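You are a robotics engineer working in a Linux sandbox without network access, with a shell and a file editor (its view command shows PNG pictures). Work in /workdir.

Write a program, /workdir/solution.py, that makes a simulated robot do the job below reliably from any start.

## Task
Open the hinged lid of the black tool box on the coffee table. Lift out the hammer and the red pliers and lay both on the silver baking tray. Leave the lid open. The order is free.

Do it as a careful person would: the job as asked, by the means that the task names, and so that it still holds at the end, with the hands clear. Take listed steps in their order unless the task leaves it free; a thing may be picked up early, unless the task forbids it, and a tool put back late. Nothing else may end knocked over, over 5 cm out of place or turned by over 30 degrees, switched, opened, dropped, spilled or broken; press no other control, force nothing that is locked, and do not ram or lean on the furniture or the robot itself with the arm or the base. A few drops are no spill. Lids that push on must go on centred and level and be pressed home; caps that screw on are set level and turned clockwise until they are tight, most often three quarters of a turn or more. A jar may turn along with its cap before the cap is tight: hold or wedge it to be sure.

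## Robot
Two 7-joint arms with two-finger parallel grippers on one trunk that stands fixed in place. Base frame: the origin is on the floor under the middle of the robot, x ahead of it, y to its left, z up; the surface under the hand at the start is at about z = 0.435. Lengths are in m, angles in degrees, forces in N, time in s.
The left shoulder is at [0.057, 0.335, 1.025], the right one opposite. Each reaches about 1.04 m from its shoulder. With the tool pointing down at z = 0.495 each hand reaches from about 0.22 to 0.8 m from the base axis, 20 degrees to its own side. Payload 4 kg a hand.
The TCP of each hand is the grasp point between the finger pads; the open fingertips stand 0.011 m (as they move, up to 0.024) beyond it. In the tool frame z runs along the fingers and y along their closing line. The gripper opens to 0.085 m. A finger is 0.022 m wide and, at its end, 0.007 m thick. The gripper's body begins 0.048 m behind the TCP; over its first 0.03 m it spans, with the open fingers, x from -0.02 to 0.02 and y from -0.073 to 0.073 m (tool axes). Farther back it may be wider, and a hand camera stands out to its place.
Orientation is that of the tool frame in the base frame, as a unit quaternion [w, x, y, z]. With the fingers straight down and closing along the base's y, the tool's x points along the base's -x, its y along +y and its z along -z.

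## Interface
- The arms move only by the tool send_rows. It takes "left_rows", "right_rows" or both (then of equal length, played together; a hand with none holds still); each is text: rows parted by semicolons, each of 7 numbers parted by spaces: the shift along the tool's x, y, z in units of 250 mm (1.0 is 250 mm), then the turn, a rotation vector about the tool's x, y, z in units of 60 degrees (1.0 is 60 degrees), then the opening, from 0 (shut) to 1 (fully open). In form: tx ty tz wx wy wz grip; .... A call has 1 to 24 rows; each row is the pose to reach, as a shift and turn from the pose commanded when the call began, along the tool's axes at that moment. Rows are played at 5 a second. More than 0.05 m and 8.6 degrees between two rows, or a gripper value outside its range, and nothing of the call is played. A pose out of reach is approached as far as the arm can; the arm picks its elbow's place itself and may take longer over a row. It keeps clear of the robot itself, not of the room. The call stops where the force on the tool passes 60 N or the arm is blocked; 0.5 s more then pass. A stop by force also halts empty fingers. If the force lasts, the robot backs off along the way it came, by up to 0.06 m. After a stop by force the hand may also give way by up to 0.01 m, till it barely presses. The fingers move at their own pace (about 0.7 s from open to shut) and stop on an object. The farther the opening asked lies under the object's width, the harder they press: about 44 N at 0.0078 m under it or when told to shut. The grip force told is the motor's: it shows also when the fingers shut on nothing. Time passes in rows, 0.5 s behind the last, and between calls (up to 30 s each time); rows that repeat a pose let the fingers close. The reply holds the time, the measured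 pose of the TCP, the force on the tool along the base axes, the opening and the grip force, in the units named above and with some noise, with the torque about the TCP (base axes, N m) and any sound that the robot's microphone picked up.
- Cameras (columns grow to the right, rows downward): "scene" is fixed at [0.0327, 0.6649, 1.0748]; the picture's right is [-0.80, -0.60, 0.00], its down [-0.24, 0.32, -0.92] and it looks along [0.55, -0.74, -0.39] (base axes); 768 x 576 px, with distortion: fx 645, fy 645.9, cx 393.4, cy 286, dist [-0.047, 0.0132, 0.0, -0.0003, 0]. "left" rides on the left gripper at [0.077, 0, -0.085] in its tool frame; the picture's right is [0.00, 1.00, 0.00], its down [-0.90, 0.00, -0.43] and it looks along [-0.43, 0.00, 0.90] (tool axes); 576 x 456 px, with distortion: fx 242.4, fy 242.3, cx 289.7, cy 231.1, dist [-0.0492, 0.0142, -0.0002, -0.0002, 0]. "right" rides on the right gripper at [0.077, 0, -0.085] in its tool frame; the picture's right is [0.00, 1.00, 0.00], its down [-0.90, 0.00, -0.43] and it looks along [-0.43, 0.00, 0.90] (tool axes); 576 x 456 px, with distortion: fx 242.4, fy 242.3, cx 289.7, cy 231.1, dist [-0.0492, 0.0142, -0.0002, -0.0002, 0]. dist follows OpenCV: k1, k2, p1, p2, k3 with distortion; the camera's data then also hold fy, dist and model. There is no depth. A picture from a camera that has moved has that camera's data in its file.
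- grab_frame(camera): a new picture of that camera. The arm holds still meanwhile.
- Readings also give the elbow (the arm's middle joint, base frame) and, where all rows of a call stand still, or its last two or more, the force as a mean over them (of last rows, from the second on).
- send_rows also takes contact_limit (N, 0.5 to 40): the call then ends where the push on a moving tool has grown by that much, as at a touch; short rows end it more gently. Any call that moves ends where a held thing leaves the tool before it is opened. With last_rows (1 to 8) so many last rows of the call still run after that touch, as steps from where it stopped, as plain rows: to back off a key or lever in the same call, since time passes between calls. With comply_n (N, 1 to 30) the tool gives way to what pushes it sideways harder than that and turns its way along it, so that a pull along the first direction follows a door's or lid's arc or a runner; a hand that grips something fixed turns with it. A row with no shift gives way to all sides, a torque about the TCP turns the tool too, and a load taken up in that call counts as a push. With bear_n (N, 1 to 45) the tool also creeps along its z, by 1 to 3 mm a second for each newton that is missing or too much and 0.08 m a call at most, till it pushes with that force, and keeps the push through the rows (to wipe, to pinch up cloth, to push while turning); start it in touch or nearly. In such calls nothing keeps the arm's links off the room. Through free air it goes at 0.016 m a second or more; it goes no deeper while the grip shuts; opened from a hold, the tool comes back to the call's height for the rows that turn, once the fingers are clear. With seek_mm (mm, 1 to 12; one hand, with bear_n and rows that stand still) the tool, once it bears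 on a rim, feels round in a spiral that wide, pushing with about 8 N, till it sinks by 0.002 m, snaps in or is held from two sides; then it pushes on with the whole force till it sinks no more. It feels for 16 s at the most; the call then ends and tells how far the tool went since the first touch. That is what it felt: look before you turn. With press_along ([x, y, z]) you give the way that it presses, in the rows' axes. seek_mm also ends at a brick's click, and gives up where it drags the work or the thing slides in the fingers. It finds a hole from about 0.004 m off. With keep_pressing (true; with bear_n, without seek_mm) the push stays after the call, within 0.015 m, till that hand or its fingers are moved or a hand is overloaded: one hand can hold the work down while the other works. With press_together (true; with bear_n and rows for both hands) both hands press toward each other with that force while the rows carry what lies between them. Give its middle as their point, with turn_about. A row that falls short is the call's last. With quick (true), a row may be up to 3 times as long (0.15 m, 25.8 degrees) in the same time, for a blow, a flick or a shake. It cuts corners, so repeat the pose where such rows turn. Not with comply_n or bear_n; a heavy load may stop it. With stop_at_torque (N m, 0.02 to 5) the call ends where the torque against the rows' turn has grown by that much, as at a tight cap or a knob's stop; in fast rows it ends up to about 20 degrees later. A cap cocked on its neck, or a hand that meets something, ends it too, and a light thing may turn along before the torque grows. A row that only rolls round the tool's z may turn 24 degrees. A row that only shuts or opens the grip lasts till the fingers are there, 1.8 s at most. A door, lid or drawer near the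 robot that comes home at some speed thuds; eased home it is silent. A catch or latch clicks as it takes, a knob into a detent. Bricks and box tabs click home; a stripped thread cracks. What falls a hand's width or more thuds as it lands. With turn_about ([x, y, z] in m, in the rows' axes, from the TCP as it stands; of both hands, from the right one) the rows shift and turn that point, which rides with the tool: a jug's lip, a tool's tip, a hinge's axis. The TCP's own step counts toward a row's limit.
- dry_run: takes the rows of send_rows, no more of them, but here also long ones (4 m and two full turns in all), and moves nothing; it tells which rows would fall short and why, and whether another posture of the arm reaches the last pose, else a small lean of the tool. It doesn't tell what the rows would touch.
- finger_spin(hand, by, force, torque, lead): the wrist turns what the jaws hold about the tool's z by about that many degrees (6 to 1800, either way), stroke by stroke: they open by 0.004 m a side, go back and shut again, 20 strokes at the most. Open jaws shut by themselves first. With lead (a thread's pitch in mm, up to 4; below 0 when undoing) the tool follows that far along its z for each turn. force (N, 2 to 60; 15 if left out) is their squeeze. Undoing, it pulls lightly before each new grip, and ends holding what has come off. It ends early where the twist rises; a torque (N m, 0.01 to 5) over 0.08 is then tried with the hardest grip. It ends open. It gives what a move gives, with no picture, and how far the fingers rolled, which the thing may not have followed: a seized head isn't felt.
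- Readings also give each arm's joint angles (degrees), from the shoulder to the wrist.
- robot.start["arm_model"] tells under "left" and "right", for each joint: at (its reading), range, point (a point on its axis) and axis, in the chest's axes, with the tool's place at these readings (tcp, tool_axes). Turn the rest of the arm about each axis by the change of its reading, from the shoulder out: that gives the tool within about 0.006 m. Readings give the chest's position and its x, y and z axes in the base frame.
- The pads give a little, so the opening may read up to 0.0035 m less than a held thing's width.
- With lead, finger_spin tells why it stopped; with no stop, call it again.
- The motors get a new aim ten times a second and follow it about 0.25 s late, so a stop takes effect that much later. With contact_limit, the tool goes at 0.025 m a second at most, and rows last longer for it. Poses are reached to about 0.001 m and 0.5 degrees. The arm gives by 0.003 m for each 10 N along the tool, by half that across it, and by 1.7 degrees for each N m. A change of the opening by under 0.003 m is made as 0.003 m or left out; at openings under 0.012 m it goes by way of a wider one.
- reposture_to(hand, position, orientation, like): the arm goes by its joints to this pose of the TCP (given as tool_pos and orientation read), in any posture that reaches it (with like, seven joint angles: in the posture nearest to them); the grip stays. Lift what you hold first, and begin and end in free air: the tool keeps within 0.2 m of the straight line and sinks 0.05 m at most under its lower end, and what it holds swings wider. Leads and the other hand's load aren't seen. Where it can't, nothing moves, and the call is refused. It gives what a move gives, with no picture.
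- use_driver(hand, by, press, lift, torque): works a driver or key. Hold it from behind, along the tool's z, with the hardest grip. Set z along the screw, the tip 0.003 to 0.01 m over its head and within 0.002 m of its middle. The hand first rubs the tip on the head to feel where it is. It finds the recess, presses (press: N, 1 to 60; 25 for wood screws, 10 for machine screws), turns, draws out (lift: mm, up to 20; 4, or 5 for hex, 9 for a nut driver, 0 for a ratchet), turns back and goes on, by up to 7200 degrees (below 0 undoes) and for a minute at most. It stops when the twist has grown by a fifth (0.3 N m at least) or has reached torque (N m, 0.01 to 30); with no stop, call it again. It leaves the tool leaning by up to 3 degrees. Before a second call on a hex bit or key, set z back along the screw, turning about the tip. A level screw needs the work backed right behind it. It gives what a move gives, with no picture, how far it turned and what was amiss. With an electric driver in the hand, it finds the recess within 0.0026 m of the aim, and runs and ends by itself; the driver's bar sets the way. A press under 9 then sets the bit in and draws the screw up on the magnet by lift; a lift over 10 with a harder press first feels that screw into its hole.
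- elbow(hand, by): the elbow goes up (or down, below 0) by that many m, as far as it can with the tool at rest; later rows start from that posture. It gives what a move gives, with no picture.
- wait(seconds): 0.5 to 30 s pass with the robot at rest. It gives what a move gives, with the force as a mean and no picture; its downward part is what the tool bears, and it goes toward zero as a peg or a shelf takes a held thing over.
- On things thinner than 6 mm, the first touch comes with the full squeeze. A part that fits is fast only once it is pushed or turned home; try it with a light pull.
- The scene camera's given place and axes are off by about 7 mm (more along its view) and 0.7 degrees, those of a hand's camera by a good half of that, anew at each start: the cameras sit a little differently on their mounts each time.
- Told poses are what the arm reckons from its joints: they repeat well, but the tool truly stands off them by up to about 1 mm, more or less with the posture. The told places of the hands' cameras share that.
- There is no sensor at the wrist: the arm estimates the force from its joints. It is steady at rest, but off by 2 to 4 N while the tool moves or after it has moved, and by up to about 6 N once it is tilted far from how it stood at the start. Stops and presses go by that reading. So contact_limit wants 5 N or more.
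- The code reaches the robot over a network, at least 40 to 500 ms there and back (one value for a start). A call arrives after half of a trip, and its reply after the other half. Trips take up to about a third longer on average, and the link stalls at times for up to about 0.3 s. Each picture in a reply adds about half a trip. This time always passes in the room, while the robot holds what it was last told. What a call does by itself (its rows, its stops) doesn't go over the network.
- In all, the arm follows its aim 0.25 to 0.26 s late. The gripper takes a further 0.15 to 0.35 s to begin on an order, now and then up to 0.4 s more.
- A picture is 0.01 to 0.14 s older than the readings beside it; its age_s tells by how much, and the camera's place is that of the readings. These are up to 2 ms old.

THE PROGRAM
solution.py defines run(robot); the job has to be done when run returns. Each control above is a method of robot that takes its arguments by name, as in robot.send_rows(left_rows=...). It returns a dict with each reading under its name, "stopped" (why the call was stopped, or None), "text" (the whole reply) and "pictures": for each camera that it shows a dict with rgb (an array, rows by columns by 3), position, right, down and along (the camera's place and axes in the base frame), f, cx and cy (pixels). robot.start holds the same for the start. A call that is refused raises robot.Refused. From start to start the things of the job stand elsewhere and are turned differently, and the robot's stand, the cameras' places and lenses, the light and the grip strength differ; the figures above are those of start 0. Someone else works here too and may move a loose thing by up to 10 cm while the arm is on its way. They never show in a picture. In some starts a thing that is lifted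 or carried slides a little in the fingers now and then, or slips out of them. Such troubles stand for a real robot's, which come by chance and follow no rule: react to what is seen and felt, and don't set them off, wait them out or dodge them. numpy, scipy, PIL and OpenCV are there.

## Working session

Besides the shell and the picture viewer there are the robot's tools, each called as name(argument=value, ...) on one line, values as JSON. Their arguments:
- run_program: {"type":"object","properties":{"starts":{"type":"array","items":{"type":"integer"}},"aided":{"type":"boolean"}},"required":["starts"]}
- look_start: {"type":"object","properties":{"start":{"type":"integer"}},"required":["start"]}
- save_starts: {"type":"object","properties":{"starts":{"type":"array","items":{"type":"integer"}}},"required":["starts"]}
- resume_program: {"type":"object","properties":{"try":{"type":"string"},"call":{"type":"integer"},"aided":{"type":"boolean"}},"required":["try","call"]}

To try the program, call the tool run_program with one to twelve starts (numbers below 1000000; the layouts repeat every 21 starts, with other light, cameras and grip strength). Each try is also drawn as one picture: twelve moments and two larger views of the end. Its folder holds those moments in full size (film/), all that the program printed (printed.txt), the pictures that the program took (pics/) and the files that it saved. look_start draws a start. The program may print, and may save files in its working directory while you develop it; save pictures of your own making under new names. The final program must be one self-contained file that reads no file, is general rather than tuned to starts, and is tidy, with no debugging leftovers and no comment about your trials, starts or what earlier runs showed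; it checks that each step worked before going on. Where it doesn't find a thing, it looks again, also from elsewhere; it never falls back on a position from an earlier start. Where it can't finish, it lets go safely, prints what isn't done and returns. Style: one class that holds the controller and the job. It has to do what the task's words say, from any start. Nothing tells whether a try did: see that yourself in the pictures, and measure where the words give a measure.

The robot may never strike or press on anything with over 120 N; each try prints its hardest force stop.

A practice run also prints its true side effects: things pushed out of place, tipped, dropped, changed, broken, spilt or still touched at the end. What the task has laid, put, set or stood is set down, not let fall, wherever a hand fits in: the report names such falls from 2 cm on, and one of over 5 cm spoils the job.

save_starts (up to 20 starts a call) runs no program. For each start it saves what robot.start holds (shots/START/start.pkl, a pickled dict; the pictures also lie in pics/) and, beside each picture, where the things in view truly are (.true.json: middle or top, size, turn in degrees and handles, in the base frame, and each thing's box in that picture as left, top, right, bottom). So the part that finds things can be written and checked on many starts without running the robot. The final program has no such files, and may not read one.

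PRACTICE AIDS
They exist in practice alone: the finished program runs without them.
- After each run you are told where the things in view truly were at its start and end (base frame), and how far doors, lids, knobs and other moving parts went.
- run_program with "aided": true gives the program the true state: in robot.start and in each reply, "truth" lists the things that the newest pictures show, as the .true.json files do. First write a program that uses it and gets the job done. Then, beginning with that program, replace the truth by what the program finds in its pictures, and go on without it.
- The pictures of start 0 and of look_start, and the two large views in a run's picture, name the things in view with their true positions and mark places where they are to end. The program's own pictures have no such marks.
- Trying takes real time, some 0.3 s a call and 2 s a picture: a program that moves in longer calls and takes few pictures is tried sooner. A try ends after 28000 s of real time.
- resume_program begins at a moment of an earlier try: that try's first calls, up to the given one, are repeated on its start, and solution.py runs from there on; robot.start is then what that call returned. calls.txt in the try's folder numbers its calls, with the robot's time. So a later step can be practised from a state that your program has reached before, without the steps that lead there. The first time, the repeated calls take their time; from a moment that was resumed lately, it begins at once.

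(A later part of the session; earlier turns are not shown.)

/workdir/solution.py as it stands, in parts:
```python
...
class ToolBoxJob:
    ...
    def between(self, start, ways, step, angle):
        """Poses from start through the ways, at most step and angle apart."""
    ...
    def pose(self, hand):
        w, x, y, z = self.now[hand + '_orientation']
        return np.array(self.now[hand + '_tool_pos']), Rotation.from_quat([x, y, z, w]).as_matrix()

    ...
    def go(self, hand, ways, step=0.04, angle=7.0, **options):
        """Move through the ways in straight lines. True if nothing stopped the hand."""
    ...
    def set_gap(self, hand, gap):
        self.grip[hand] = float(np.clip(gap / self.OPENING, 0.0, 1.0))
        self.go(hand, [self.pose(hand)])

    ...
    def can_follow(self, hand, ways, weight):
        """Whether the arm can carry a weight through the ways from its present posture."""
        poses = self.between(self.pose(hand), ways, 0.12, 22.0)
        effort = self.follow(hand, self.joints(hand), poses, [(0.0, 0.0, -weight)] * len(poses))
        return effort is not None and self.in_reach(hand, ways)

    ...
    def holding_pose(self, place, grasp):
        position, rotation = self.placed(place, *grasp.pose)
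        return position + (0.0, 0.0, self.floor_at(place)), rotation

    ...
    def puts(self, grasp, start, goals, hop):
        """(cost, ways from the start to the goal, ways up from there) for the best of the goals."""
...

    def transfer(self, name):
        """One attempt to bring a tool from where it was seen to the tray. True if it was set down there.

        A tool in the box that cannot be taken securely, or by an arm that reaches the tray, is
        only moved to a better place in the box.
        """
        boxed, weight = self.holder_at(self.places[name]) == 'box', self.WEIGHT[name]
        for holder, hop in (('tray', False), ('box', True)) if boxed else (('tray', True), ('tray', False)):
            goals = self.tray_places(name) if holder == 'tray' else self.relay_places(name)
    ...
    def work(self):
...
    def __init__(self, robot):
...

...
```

```bash
cd /workdir && ls src tools && cat tools/mk.sh && cat > tools/droptest.txt <<'E'


class DropTest(ToolBoxJob):
    def __init__(self, robot):
        super().__init__(robot)
        rng = np.random.default_rng(int(abs(sum(robot.start['left_tool_pos']) * 1e4)))
        self.victim = ('hammer', 'pliers')[rng.integers(2)]
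        self.share = (0.3, 0.5, 0.7, 1.0, 1.5, 2.0)[rng.integers(6)]

    def carry(self, grasp, goals, hop):
        if hop or grasp.tool != self.victim:
            return super().carry(grasp, goals, hop)
        self.victim, hand = None, grasp.hand
        for _, ways, up in self.puts(grasp, self.holding_pose(self.places[grasp.tool], grasp), goals, hop):
            if self.can_follow(hand, ways, self.WEIGHT[grasp.tool]):
                if self.share <= 1.0:
                    poses = self.between(self.pose(hand), ways[:1], 0.02, 7.0)
                else:
                    self.go(hand, ways[:1])
                    poses = self.between(self.pose(hand), ways[1:2], 0.02, 7.0)
                share = self.share if self.share <= 1.0 else self.share - 1.0
                self.go(hand, [poses[max(0, int(round(share * len(poses))) - 1)]])
                print('DROP', grasp.tool, self.share, self.pose(hand)[0].round(3))
                self.set_gap(hand, 0.06)
                self.set_gap(hand, 0.0)
                return False, up
        return False, []

    def find(self, name):
        found = super().find(name)
        if name in self.BODY:
            truth = [(t['name'], t.get('middle'), t.get('turn')) for t in self.now.get('truth', []) if name in t.get('name', '')]
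            print('find', name, found, np.round(self.places.get(name, []), 3), truth)
        return found

    def transfer(self, name):
        done = super().transfer(name)
        print('transfer', name, done)
        return done


def run(robot):
    DropTest(robot).work()
E
cat out/final_v3.py tools/droptest.txt > solution.py && python3 -c "import ast;ast.parse(open('solution.py').read())" && f=$(ls shots/*/pics/*.true.json shots/*/*.true.json 2>/dev/null | head -1) && head -c 700 $f
```

```text
src:
10_head.py
20_arm.py
30_move.py
40_see.py
41_truth.py
45_look.py
50_lid.py
60_tools.py
70_job.py
90_dev.py
95_watch.py
99_run.py

tools:
base.py
d1.py
d2.py
d3.py
d4.py
d5.py
d6.py
ds.py
e1.py
e10.py
e2.py
e3.py
e4.py
e5.py
e6.py
e7.py
e8.py
e9.py
k1.py
k2.py
kin.py
layouts.py
mk.sh
mont.py
off.py
ov.py
p1.py
p2.py
p3.py
p4.py
p5.py
p6.py
p7.py
p8.py
p9.py
rect.py
res.py
summ.py
summ2.py
t.py
v1.py
v2.py
v3.py
v4.py
v5.py
v6.py
v7.py
v8.py
v9.py
ve.py
ve2.py
ve3.py
ve4.py
vv.py
w1.py
w2.py
x1.py
x2.py
x3.py
x4.py
x5.py
x6.py
x7.py
y1.py
y2.py
z1.py
z10.py
z11.py
z12.py
z13.py
z2.py
z3.py
z4.py
z5.py
z6.py
z7.py
z8.py
z9.py
#!/bin/bash
cd /workdir/src
CORE="10_head.py 20_arm.py 30_move.py 40_see.py 45_look.py 50_lid.py 60_tools.py 70_job.py"
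case $1 in
dev) cat $CORE 90_dev.py 95_watch.py > ../solution.py;;
final) cat $CORE 99_run.py | grep -v 'self\.note(\|self\.log(' | python3 -c "
import sys,re
s=sys.stdin.read()
s=re.sub(r'\n{3,}(    [#d@])', r'\n\n\1', s)
s=re.sub(r'\n+(def run)', r'\n\n\n\1', s)
sys.stdout.write(s)" > ../solution.py;;
esac
python3 -m py_compile ../solution.py
{"time_s": 0.0, "things": [{"name": "tool box lid", "centre": [0.406, 0.061, 0.602], "handles": [[0.406, 0.167, 0.565]], "moves": "turns", "axis": [1.0, 0.0, 0.0], "pivot": [0.406, -0.046, 0.559], "now": -0.0, "shut_open": [0.0, 105.0], "box": [39, -2, 234, 193]}, {"name": "baking tray", "centre": [0.59, -0.287, 0.444], "size": [0.39, 0.27, 0.018], "yaw": -3.0, "tilt": 0, "foot_top_z": [0.435, 0.453], "box": [-4, 63, 126, 244]}]}
```

```bash
cd /workdir && python3 - <<'E'
s=open('tools/droptest.txt').read()
s=s.replace("""truth = [(t['name'], t.get('middle'), t.get('turn')) for t in self.now.get('truth', []) if name in t.get('name', '')]""",
"""things = self.now.get('truth', [])
            things = things.get('things', []) if isinstance(things, dict) else things
            truth = [(t.get('centre'), t.get('yaw'), t.get('tilt')) for t in things if t.get('name') == name]""")
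open('tools/droptest.txt','w').write(s)
E
cat out/final_v3.py tools/droptest.txt > solution.py && python3 -m py_compile solution.py && echo ok
```

```text
ok
```

run_program(starts=[199,200,201,205,208,210,212,213,214,215,216,219], aided=true)

```text
start 199: the program ran to its end; ended at 525 s after 183 calls; force stops 0; side effects: pliers tipped; picture: runs/056_start199/film.png
truly, at the start (base frame, m): tool box lid middle [0.433, 0.061, 0.602], turned to -0.0 degrees (shut 0.0, open 105.0); baking tray middle [0.421, -0.227, 0.444], turned -1.0 degrees
truly, at the end (base frame, m): tool box lid middle [0.432, -0.121, 0.652], turned to 105.0 degrees (shut 0.0, open 105.0); hammer middle [0.418, -0.272, 0.455], turned 178.0 degrees; baking tray middle [0.421, -0.227, 0.444], turned -1.0 degrees; pliers middle [0.417, -0.199, 0.447], turned -156.0 degrees
truly, parts that move: tool box lid turns from 0 (shut) to 105 (open) degrees: -0 at the start, -0 to 105 on the way, 105 at the end
find hammer True [ 0.437  0.027 -1.925] [([0.435, 0.029, 0.455], 179.0, 0)]
transfer hammer True
find hammer True [ 0.417 -0.273 -0.856] [([0.418, -0.272, 0.455], 178.0, 0)]
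find pliers True [ 0.438  0.113 -1.109] [([0.436, 0.121, 0.447], 179.0, 1)]
transfer pliers False
find pliers True [ 0.434  0.074 -0.687] [([0.433, 0.084, 0.447], 179.0, 1)]
DROP pliers 0.5 [ 0.442 -0.146  0.869]
transfer pliers False
find pliers True [  0.406  -0.234 -16.485] [([0.401, -0.248, 0.462], 152.0, 159)]
transfer pliers True
find pliers True [ 0.414 -0.192 24.213] [([0.417, -0.199, 0.447], -156.0, 179)]
find hammer True [ 0.419 -0.273 -0.699] [([0.418, -0.272, 0.455], 178.0, 0)]
find pliers True [ 0.415 -0.191 23.957] [([0.417, -0.199, 0.447], -156.0, 179)]
Done.

start 200: the program ran to its end; ended at 707 s after 245 calls; force stops 0; side effects: hammer was dropped, not set down; picture: runs/056_start200/film.png
truly, at the start (base frame, m): tool box lid middle [0.57, 0.161, 0.602], turned to -0.0 degrees (shut 0.0, open 105.0); baking tray middle [0.525, -0.232, 0.444], turned 177.0 degrees
truly, at the end (base frame, m): tool box lid middle [0.569, -0.021, 0.652], turned to 105.0 degrees (shut 0.0, open 105.0); hammer middle [0.524, -0.185, 0.455], turned 177.0 degrees; baking tray middle [0.525, -0.232, 0.444], turned 177.0 degrees; pliers middle [0.513, -0.251, 0.447], turned -159.0 degrees
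truly, parts that move: tool box lid turns from 0 (shut) to 105 (open) degrees: -0 at the start, -0 to 105 on the way, 105 at the end
find hammer True [ 0.573  0.131 -1.95 ] [([0.571, 0.131, 0.455], 178.0, 0)]
DROP hammer 0.3 [0.461 0.04  0.869]
transfer hammer False
find hammer True [0.534 0.195 5.281] [([0.559, 0.203, 0.467], -171.0, 5)]
transfer hammer False
find hammer True [ 0.589  0.155 -1.071] [([0.587, 0.155, 0.455], 179.0, 0)]
transfer hammer False
find hammer True [ 0.585  0.151 -1.001] [([0.583, 0.152, 0.455], 179.0, 0)]
transfer hammer True
find hammer True [ 0.526 -0.184 -2.686] [([0.524, -0.185, 0.455], 177.0, 0)]
find pliers True [ 0.572  0.214 -3.011] [([0.572, 0.223, 0.447], 178.0, 1)]
transfer pliers False
find pliers True [ 0.504  0.177 -0.987] [([0.505, 0.186, 0.447], -180.0, 1)]
transfer pliers True
find pliers True [ 0.521 -0.267 13.04 ] [([0.513, -0.251, 0.447], -159.0, 1)]
find hammer True [ 0.525 -0.184 -2.66 ] [([0.524, -0.185, 0.455], 177.0, 0)]
find pliers True [ 0.52  -0.266 13.068] [([0.513, -0.251, 0.447], -159.0, 1)]
Done.

start 201: the program ran to its end; ended at 667 s after 221 calls; force stops 0; side effects: pliers tipped; picture: runs/056_start201/film.png
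truly, at the start (base frame, m): tool box lid middle [0.613, 0.111, 0.602], turned to -0.0 degrees (shut 0.0, open 105.0); baking tray middle [0.639, -0.204, 0.444], turned -177.0 degrees
truly, at the end (base frame, m): tool box lid middle [0.612, -0.067, 0.652], turned to 105.0 degrees (shut 0.0, open 105.0); hammer middle [0.637, -0.251, 0.455], turned -178.0 degrees; baking tray middle [0.639, -0.204, 0.444], turned -177.0 degrees; pliers middle [0.632, -0.193, 0.447], turned 171.0 degrees
truly, parts that move: tool box lid turns from 0 (shut) to 105 (open) degrees: -0 at the start, -0 to 105 on the way, 105 at the end
find hammer True [ 0.616  0.081 -1.771] [([0.615, 0.083, 0.455], 179.0, 0)]
transfer hammer True
find hammer True [ 0.638 -0.254  3.248] [([0.637, -0.251, 0.455], -178.0, 0)]
find pliers True [ 0.616  0.166 -1.148] [([0.616, 0.175, 0.447], 179.0, 1)]
transfer pliers False
find pliers True [ 0.545  0.128 -1.017] [([0.545, 0.138, 0.447], 179.0, 1)]
DROP pliers 0.3 [ 0.577 -0.004  0.87 ]
transfer pliers False
find pliers True [0.556 0.052 5.464] [([0.554, 0.046, 0.447], -177.0, 179)]
transfer pliers False
find pliers True [ 0.545  0.088 -0.725] [([0.544, 0.08, 0.447], 177.0, 179)]
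transfer pliers True
find pliers True [ 0.63  -0.185  0.222] [([0.632, -0.193, 0.447], 171.0, 179)]
find hammer True [ 0.638 -0.254  3.159] [([0.637, -0.251, 0.455], -178.0, 0)]
find pliers True [ 0.629 -0.185  0.426] [([0.632, -0.193, 0.447], 171.0, 179)]
Done.

start 205: the program ran to its end; ended at 517 s after 190 calls; force stops 0; side effects: pliers tipped; picture: runs/056_start205/film.png
truly, at the start (base frame, m): tool box lid middle [0.52, 0.073, 0.602], turned to -0.0 degrees (shut 0.0, open 105.0); baking tray middle [0.52, -0.238, 0.444], turned 180.0 degrees
truly, at the end (base frame, m): tool box lid middle [0.515, -0.104, 0.652], turned to 105.0 degrees (shut 0.0, open 105.0); hammer middle [0.516, -0.284, 0.455], turned 180.0 degrees; baking tray middle [0.52, -0.238, 0.444], turned 180.0 degrees; pliers middle [0.486, -0.203, 0.447], turned 179.0 degrees
truly, parts that move: tool box lid turns from 0 (shut) to 105 (open) degrees: -0 at the start, -0 to 105 on the way, 105 at the end
find hammer True [ 0.53   0.044 -2.588] [([0.522, 0.045, 0.455], 177.0, 0)]
transfer hammer True
find hammer True [ 0.514 -0.286  0.726] [([0.516, -0.284, 0.455], 180.0, 0)]
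find pliers True [ 0.524  0.128 -2.851] [([0.525, 0.138, 0.447], 177.0, 1)]
transfer pliers False
find pliers True [ 0.525  0.09  -2.313] [([0.518, 0.099, 0.447], 178.0, 1)]
DROP pliers 0.3 [ 0.517 -0.046  0.869]
transfer pliers False
find pliers True [0.487 0.09  4.176] [([0.49, 0.083, 0.447], -176.0, 179)]
transfer pliers True
find pliers True [ 0.483 -0.199  1.249] [([0.486, -0.203, 0.447], 179.0, 179)]
find hammer True [ 0.515 -0.286  0.663] [([0.516, -0.284, 0.455], 180.0, 0)]
find pliers True [ 0.483 -0.199  1.306] [([0.486, -0.203, 0.447], 179.0, 179)]
Done.

start 208: the program ran to its end; ended at 604 s after 234 calls; force stops 0; side effects: pliers was dropped, not set down; pliers was let fall 24 cm into its place; picture: runs/056_start208/film.png
truly, at the start (base frame, m): tool box lid middle [0.674, 0.061, 0.602], turned to -0.0 degrees (shut 0.0, open 105.0); baking tray middle [0.657, -0.27, 0.444], turned -12.0 degrees
truly, at the end (base frame, m): tool box lid middle [0.67, -0.115, 0.652], turned to 105.0 degrees (shut 0.0, open 105.0); hammer middle [0.646, -0.314, 0.455], turned 167.0 degrees; baking tray middle [0.657, -0.27, 0.444], turned -12.0 degrees; pliers middle [0.619, -0.277, 0.461], turned 127.0 degrees
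truly, parts that move: tool box lid turns from 0 (shut) to 105 (open) degrees: -0 at the start, -0 to 105 on the way, 105 at the end
find hammer True [ 0.679  0.033 -2.857] [([0.676, 0.034, 0.455], 178.0, 0)]
transfer hammer True
find hammer True [  0.654  -0.316 -12.311] [([0.646, -0.313, 0.455], 167.0, 0)]
find pliers True [ 0.681  0.118 -2.223] [([0.679, 0.127, 0.447], 178.0, 1)]
transfer pliers False
find pliers True [ 0.609  0.084 -2.172] [([0.608, 0.092, 0.447], 178.0, 1)]
DROP pliers 1.5 [ 0.663 -0.259  0.749]
transfer pliers False
find pliers True [  0.613  -0.285 -60.253] [([0.619, -0.277, 0.461], 127.0, 16)]
transfer pliers False
find pliers True [  0.613  -0.286 -60.272] [([0.619, -0.277, 0.461], 127.0, 16)]
transfer pliers False
find pliers True [  0.612  -0.284 -60.054] [([0.619, -0.277, 0.461], 127.0, 16)]
transfer pliers False
find pliers True [  0.613  -0.286 -59.974] [([0.619, -0.277, 0.461], 127.0, 16)]
transfer pliers False
find pliers True [  0.613  -0.286 -60.078] [([0.619, -0.277, 0.461], 127.0, 16)]
find hammer True [  0.653  -0.317 -12.355] [([0.646, -0.314, 0.455], 167.0, 0)]
transfer hammer False
find hammer True [  0.648  -0.315 -12.593] [([0.646, -0.314, 0.455], 167.0, 0)]
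transfer hammer False
find hammer True [  0.647  -0.314 -12.585] [([0.646, -0.314, 0.455], 167.0, 0)]
transfer hammer False
find hammer True [  0.647  -0.314 -12.537] [([0.646, -0.314, 0.455], 167.0, 0)]
transfer hammer False
find hammer True [  0.647  -0.314 -12.598] [([0.646, -0.314, 0.455], 167.0, 0)]
transfer hammer False
find hammer True [  0.647  -0.314 -12.554] [([0.646, -0.314, 0.455], 167.0, 0)]
transfer hammer False
find hammer True [  0.648  -0.314 -12.567] [([0.646, -0.314, 0.455], 167.0, 0)]
find pliers True [  0.611  -0.283 -59.676] [([0.619, -0.277, 0.461], 127.0, 16)]
transfer pliers False
find pliers True [  0.613  -0.286 -59.87 ] [([0.619, -0.277, 0.461], 127.0, 16)]
transfer pliers False
find pliers True [  0.611  -0.284 -59.657] [([0.619, -0.277, 0.461], 127.0, 16)]
transfer pliers False
find pliers True [  0.609  -0.282 -59.13 ] [([0.619, -0.277, 0.461], 127.0, 16)]
transfer pliers False
find pliers True [  0.613  -0.286 -59.883] [([0.619, -0.277, 0.461], 127.0, 16)]
transfer pliers False
find pliers True [  0.613  -0.286 -59.816] [([0.619, -0.277, 0.461], 127.0, 16)]
transfer pliers False
find pliers True [  0.609  -0.282 -59.155] [([0.619, -0.277, 0.461], 127.0, 16)]
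Not done: the hammer could not be laid on the tray; the pliers could not be laid on the tray.

start 210: the program ran to its end; ended at 496 s after 201 calls; force stops 0; side effects: hammer was dropped, not set down; hammer was let fall 40 cm into its place; picture: runs/056_start210/film.png
truly, at the start (base frame, m): tool box lid middle [0.406, 0.061, 0.602], turned to -0.0 degrees (shut 0.0, open 105.0); baking tray middle [0.59, -0.287, 0.444], turned -3.0 degrees
truly, at the end (base frame, m): tool box lid middle [0.406, -0.117, 0.652], turned to 105.0 degrees (shut 0.0, open 105.0); hammer middle [0.582, -0.332, 0.455], turned 177.0 degrees; baking tray middle [0.59, -0.287, 0.444], turned -3.0 degrees; pliers middle [0.625, -0.236, 0.447], turned 177.0 degrees
truly, parts that move: tool box lid turns from 0 (shut) to 105 (open) degrees: -0 at the start, -0 to 105 on the way, 105 at the end
find hammer True [ 0.414  0.032 -0.82 ] [([0.408, 0.033, 0.455], 179.0, 0)]
DROP hammer 1.0 [ 0.492 -0.323  0.868]
transfer hammer False
find hammer True [ 0.582 -0.346 -3.138] [([0.582, -0.346, 0.455], 176.0, 0)]
transfer hammer False
find hammer True [ 0.582 -0.346 -3.041] [([0.582, -0.346, 0.455], 176.0, 0)]
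transfer hammer True
find hammer True [ 0.581 -0.332 -2.87 ] [([0.582, -0.332, 0.455], 177.0, 0)]
find pliers True [ 0.409  0.118 -1.033] [([0.409, 0.126, 0.447], 179.0, 1)]
transfer pliers False
find pliers True [ 0.409  0.08  -1.135] [([0.405, 0.09, 0.447], 179.0, 1)]
transfer pliers True
find pliers True [ 0.625 -0.243 -3.721] [([0.625, -0.236, 0.447], 177.0, 1)]
find hammer True [ 0.582 -0.332 -2.804] [([0.582, -0.332, 0.455], 177.0, 0)]
find pliers True [ 0.625 -0.243 -3.796] [([0.625, -0.236, 0.447], 177.0, 1)]
Done.

start 212: the program ran to its end; ended at 527 s after 185 calls; force stops 0; side effects: hammer was dropped, not set down; hammer was let fall 39 cm into its place; picture: runs/056_start212/film.png
truly, at the start (base frame, m): tool box lid middle [0.57, 0.065, 0.602], turned to -0.0 degrees (shut 0.0, open 105.0); baking tray middle [0.736, -0.235, 0.444], turned -9.0 degrees
truly, at the end (base frame, m): tool box lid middle [0.56, -0.108, 0.652], turned to 105.0 degrees (shut 0.0, open 105.0); hammer middle [0.724, -0.278, 0.455], turned 170.0 degrees; baking tray middle [0.736, -0.235, 0.444], turned -9.0 degrees; pliers middle [0.703, -0.174, 0.447], turned 177.0 degrees
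truly, parts that move: tool box lid turns from 0 (shut) to 105 (open) degrees: -0 at the start, -0 to 105 on the way, 105 at the end
find hammer True [ 0.575  0.041 -4.07 ] [([0.57, 0.042, 0.455], 176.0, 0)]
DROP hammer 1.0 [ 0.64  -0.251  0.87 ]
transfer hammer False
find hammer True [ 0.731 -0.237 17.695] [([0.735, -0.237, 0.455], -162.0, 0)]
transfer hammer True
find hammer True [ 0.722 -0.278 -9.632] [([0.724, -0.278, 0.455], 170.0, 0)]
find pliers True [ 0.572  0.127 -4.279] [([0.575, 0.134, 0.447], 176.0, 1)]
transfer pliers False
find pliers True [ 0.568  0.089 -3.739] [([0.564, 0.097, 0.447], 177.0, 1)]
transfer pliers True
find pliers True [ 0.701 -0.183 -5.467] [([0.703, -0.174, 0.447], 177.0, 1)]
find hammer True [ 0.721 -0.278 -9.57 ] [([0.724, -0.278, 0.455], 170.0, 0)]
find pliers True [ 0.701 -0.183 -5.267] [([0.703, -0.174, 0.447], 177.0, 1)]
Done.

start 213: the program ran to its end; ended at 637 s after 213 calls; force stops 0; side effects: pliers tipped; pliers was dropped, not set down; pliers was let fall 11 cm into its place; picture: runs/056_start213/film.png
truly, at the start (base frame, m): tool box lid middle [0.572, 0.111, 0.602], turned to -0.0 degrees (shut 0.0, open 105.0); baking tray middle [0.398, -0.204, 0.444], turned 4.0 degrees
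truly, at the end (base frame, m): tool box lid middle [0.57, -0.069, 0.652], turned to 105.0 degrees (shut 0.0, open 105.0); hammer middle [0.389, -0.252, 0.455], turned -177.0 degrees; baking tray middle [0.398, -0.204, 0.444], turned 4.0 degrees; pliers middle [0.448, -0.048, 0.728], turned 158.0 degrees
truly, parts that move: tool box lid turns from 0 (shut) to 105 (open) degrees: -0 at the start, -0 to 105 on the way, 105 at the end
find hammer True [ 0.575  0.079 -2.153] [([0.573, 0.08, 0.455], 179.0, 0)]
transfer hammer True
find hammer True [ 0.389 -0.254  4.163] [([0.389, -0.252, 0.455], -177.0, 0)]
find pliers True [ 0.575  0.163 -1.05 ] [([0.575, 0.173, 0.447], 179.0, 1)]
transfer pliers False
find pliers True [ 0.57   0.124 -1.168] [([0.57, 0.134, 0.447], 179.0, 1)]
DROP pliers 0.5 [ 0.468 -0.08   0.87 ]
transfer pliers False
find pliers False [ 0.463 -0.064  1.338] [([0.448, -0.048, 0.728], 158.0, 93)]
find hammer True [ 0.392 -0.254  3.944] [([0.389, -0.252, 0.455], -177.0, 0)]
find pliers False [ 0.463 -0.064  1.338] [([0.448, -0.048, 0.728], 158.0, 93)]
Not done: the pliers could not be laid on the tray.

start 214: the program ran to its end; ended at 649 s after 221 calls; force stops 0; side effects: pliers tipped; pliers was dropped, not set down; pliers was let fall 39 cm into its place; picture: runs/056_start214/film.png
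truly, at the start (base frame, m): tool box lid middle [0.694, 0.061, 0.602], turned to -0.0 degrees (shut 0.0, open 105.0); baking tray middle [0.611, -0.248, 0.444], turned -167.0 degrees
truly, at the end (base frame, m): tool box lid middle [0.692, -0.124, 0.652], turned to 105.0 degrees (shut 0.0, open 105.0); hammer middle [0.621, -0.292, 0.455], turned -168.0 degrees; baking tray middle [0.611, -0.248, 0.444], turned -167.0 degrees; pliers middle [0.571, -0.224, 0.447], turned -166.0 degrees
truly, parts that move: tool box lid turns from 0 (shut) to 105 (open) degrees: -0 at the start, -0 to 105 on the way, 105 at the end
find hammer True [ 0.698  0.028 -2.033] [([0.696, 0.026, 0.455], 178.0, 0)]
transfer hammer True
find hammer True [ 0.624 -0.289 13.42 ] [([0.622, -0.291, 0.455], -167.0, 0)]
find pliers True [ 0.701  0.113 -1.237] [([0.698, 0.119, 0.447], 179.0, 1)]
transfer pliers False
find pliers True [ 0.628  0.078 -0.593] [([0.627, 0.084, 0.447], -180.0, 1)]
transfer pliers False
find pliers True [6.2800e-01 1.4000e-02 2.7088e+01] [([0.622, 0.018, 0.447], -154.0, 1)]
DROP pliers 0.5 [ 0.582 -0.138  0.87 ]
transfer pliers False
find pliers True [  0.555  -0.232 -18.436] [([0.548, -0.24, 0.456], 157.0, 162)]
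transfer pliers False
find pliers True [  0.554  -0.232 -18.285] [([0.548, -0.24, 0.456], 157.0, 162)]
transfer pliers True
find pliers True [ 0.567 -0.202 22.747] [([0.571, -0.224, 0.447], -166.0, 179)]
find hammer True [ 0.624 -0.29  13.072] [([0.621, -0.292, 0.455], -168.0, 0)]
find pliers True [ 0.57  -0.206 29.518] [([0.571, -0.224, 0.447], -166.0, 179)]
Done.

start 215: the program ran to its end; ended at 809 s after 245 calls; force stops 0; side effects: hammer was dropped, not set down; hammer was let fall 16 cm into its place; picture: runs/056_start215/film.png
truly, at the start (base frame, m): tool box lid middle [0.672, 0.061, 0.602], turned to -0.0 degrees (shut 0.0, open 105.0); baking tray middle [0.635, -0.267, 0.444], turned 172.0 degrees
truly, at the end (base frame, m): tool box lid middle [0.669, -0.119, 0.652], turned to 105.0 degrees (shut 0.0, open 105.0); hammer middle [0.617, -0.311, 0.455], turned 171.0 degrees; baking tray middle [0.635, -0.267, 0.444], turned 172.0 degrees; pliers middle [0.676, -0.221, 0.447], turned 172.0 degrees
truly, parts that move: tool box lid turns from 0 (shut) to 105 (open) degrees: -0 at the start, -0 to 105 on the way, 105 at the end
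find hammer True [ 0.676  0.03  -2.08 ] [([0.674, 0.031, 0.455], 178.0, 0)]
DROP hammer 2.0 [ 0.53  -0.296  0.63 ]
transfer hammer False
find hammer True [ 0.626 -0.322 -6.861] [([0.625, -0.321, 0.455], 173.0, 0)]
transfer hammer True
find hammer True [ 0.618 -0.312 -8.106] [([0.617, -0.311, 0.455], 171.0, 0)]
find pliers True [ 0.678  0.115 -2.384] [([0.676, 0.124, 0.447], 178.0, 1)]
transfer pliers False
find pliers True [ 0.608  0.081 -1.493] [([0.606, 0.089, 0.447], 179.0, 1)]
transfer pliers False
find pliers True [ 6.8100e-01  5.1000e-02 -6.0802e+01] [([0.694, 0.062, 0.447], 129.0, 1)]
transfer pliers False
find pliers True [ 6.7600e-01  4.8000e-02 -6.6299e+01] [([0.683, 0.054, 0.447], 115.0, 1)]
transfer pliers True
find pliers True [ 0.676 -0.23  -6.876] [([0.676, -0.221, 0.447], 172.0, 1)]
find hammer True [ 0.618 -0.312 -7.897] [([0.617, -0.311, 0.455], 171.0, 0)]
find pliers True [ 0.676 -0.23  -6.781] [([0.676, -0.221, 0.447], 172.0, 1)]
Done.

start 216: the program ran to its end; ended at 607 s after 192 calls; force stops 0; side effects: hammer was dropped, not set down; hammer was let fall 15 cm into its place; picture: runs/056_start216/film.png
truly, at the start (base frame, m): tool box lid middle [0.645, 0.111, 0.602], turned to -0.0 degrees (shut 0.0, open 105.0); baking tray middle [0.736, -0.205, 0.444], turned -13.0 degrees
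truly, at the end (base frame, m): tool box lid middle [0.643, -0.068, 0.652], turned to 105.0 degrees (shut 0.0, open 105.0); hammer middle [0.721, -0.248, 0.455], turned 167.0 degrees; baking tray middle [0.736, -0.205, 0.444], turned -13.0 degrees; pliers middle [0.773, -0.177, 0.447], turned -178.0 degrees
truly, parts that move: tool box lid turns from 0 (shut) to 105 (open) degrees: -0 at the start, -0 to 105 on the way, 105 at the end
find hammer True [ 0.65   0.079 -2.354] [([0.648, 0.081, 0.455], 178.0, 0)]
DROP hammer 2.0 [ 0.638 -0.22   0.63 ]
transfer hammer False
find hammer True [ 0.734 -0.204 14.761] [([0.736, -0.204, 0.455], -165.0, 0)]
transfer hammer True
find hammer True [  0.719  -0.249 -13.203] [([0.721, -0.248, 0.455], 167.0, 0)]
find pliers True [ 0.651  0.165 -2.238] [([0.65, 0.174, 0.447], 178.0, 1)]
transfer pliers False
find pliers True [ 0.584  0.127 -1.119] [([0.583, 0.137, 0.447], 179.0, 1)]
transfer pliers True
find pliers True [ 0.769 -0.185  1.994] [([0.773, -0.177, 0.447], -178.0, 1)]
find hammer True [  0.719  -0.249 -13.24 ] [([0.721, -0.248, 0.455], 167.0, 0)]
find pliers True [ 0.77  -0.185  1.772] [([0.773, -0.177, 0.447], -178.0, 1)]
Done.

start 219: the program ran to its end; ended at 472 s after 187 calls; force stops 0; side effects: pliers tipped; picture: runs/056_start219/film.png
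truly, at the start (base frame, m): tool box lid middle [0.467, 0.111, 0.602], turned to -0.0 degrees (shut 0.0, open 105.0); baking tray middle [0.555, -0.169, 0.444], turned 2.0 degrees
truly, at the end (base frame, m): tool box lid middle [0.466, -0.068, 0.652], turned to 105.0 degrees (shut 0.0, open 105.0); hammer middle [0.556, -0.213, 0.455], turned -179.0 degrees; baking tray middle [0.555, -0.169, 0.444], turned 2.0 degrees; pliers middle [0.556, -0.168, 0.447], turned -171.0 degrees
truly, parts that move: tool box lid turns from 0 (shut) to 105 (open) degrees: -0 at the start, -0 to 105 on the way, 105 at the end
find hammer True [ 0.472  0.076 -1.394] [([0.468, 0.081, 0.455], 179.0, 0)]
transfer hammer True
find hammer True [ 0.559 -0.214  1.591] [([0.556, -0.213, 0.455], -179.0, 0)]
find pliers True [ 0.469  0.166 -1.094] [([0.469, 0.174, 0.447], 179.0, 1)]
transfer pliers False
find pliers True [ 0.531  0.123 -0.933] [([0.528, 0.136, 0.447], 180.0, 1)]
DROP pliers 0.3 [ 0.545 -0.017  0.87 ]
transfer pliers False
find pliers True [ 0.539  0.073 12.591] [([0.539, 0.063, 0.447], -170.0, 179)]
transfer pliers True
find pliers True [ 0.554 -0.156 14.844] [([0.556, -0.168, 0.447], -171.0, 179)]
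find hammer True [ 0.557 -0.214  1.701] [([0.556, -0.213, 0.455], -179.0, 0)]
find pliers True [ 0.554 -0.157 14.851] [([0.556, -0.168, 0.447], -171.0, 179)]
Done.
```

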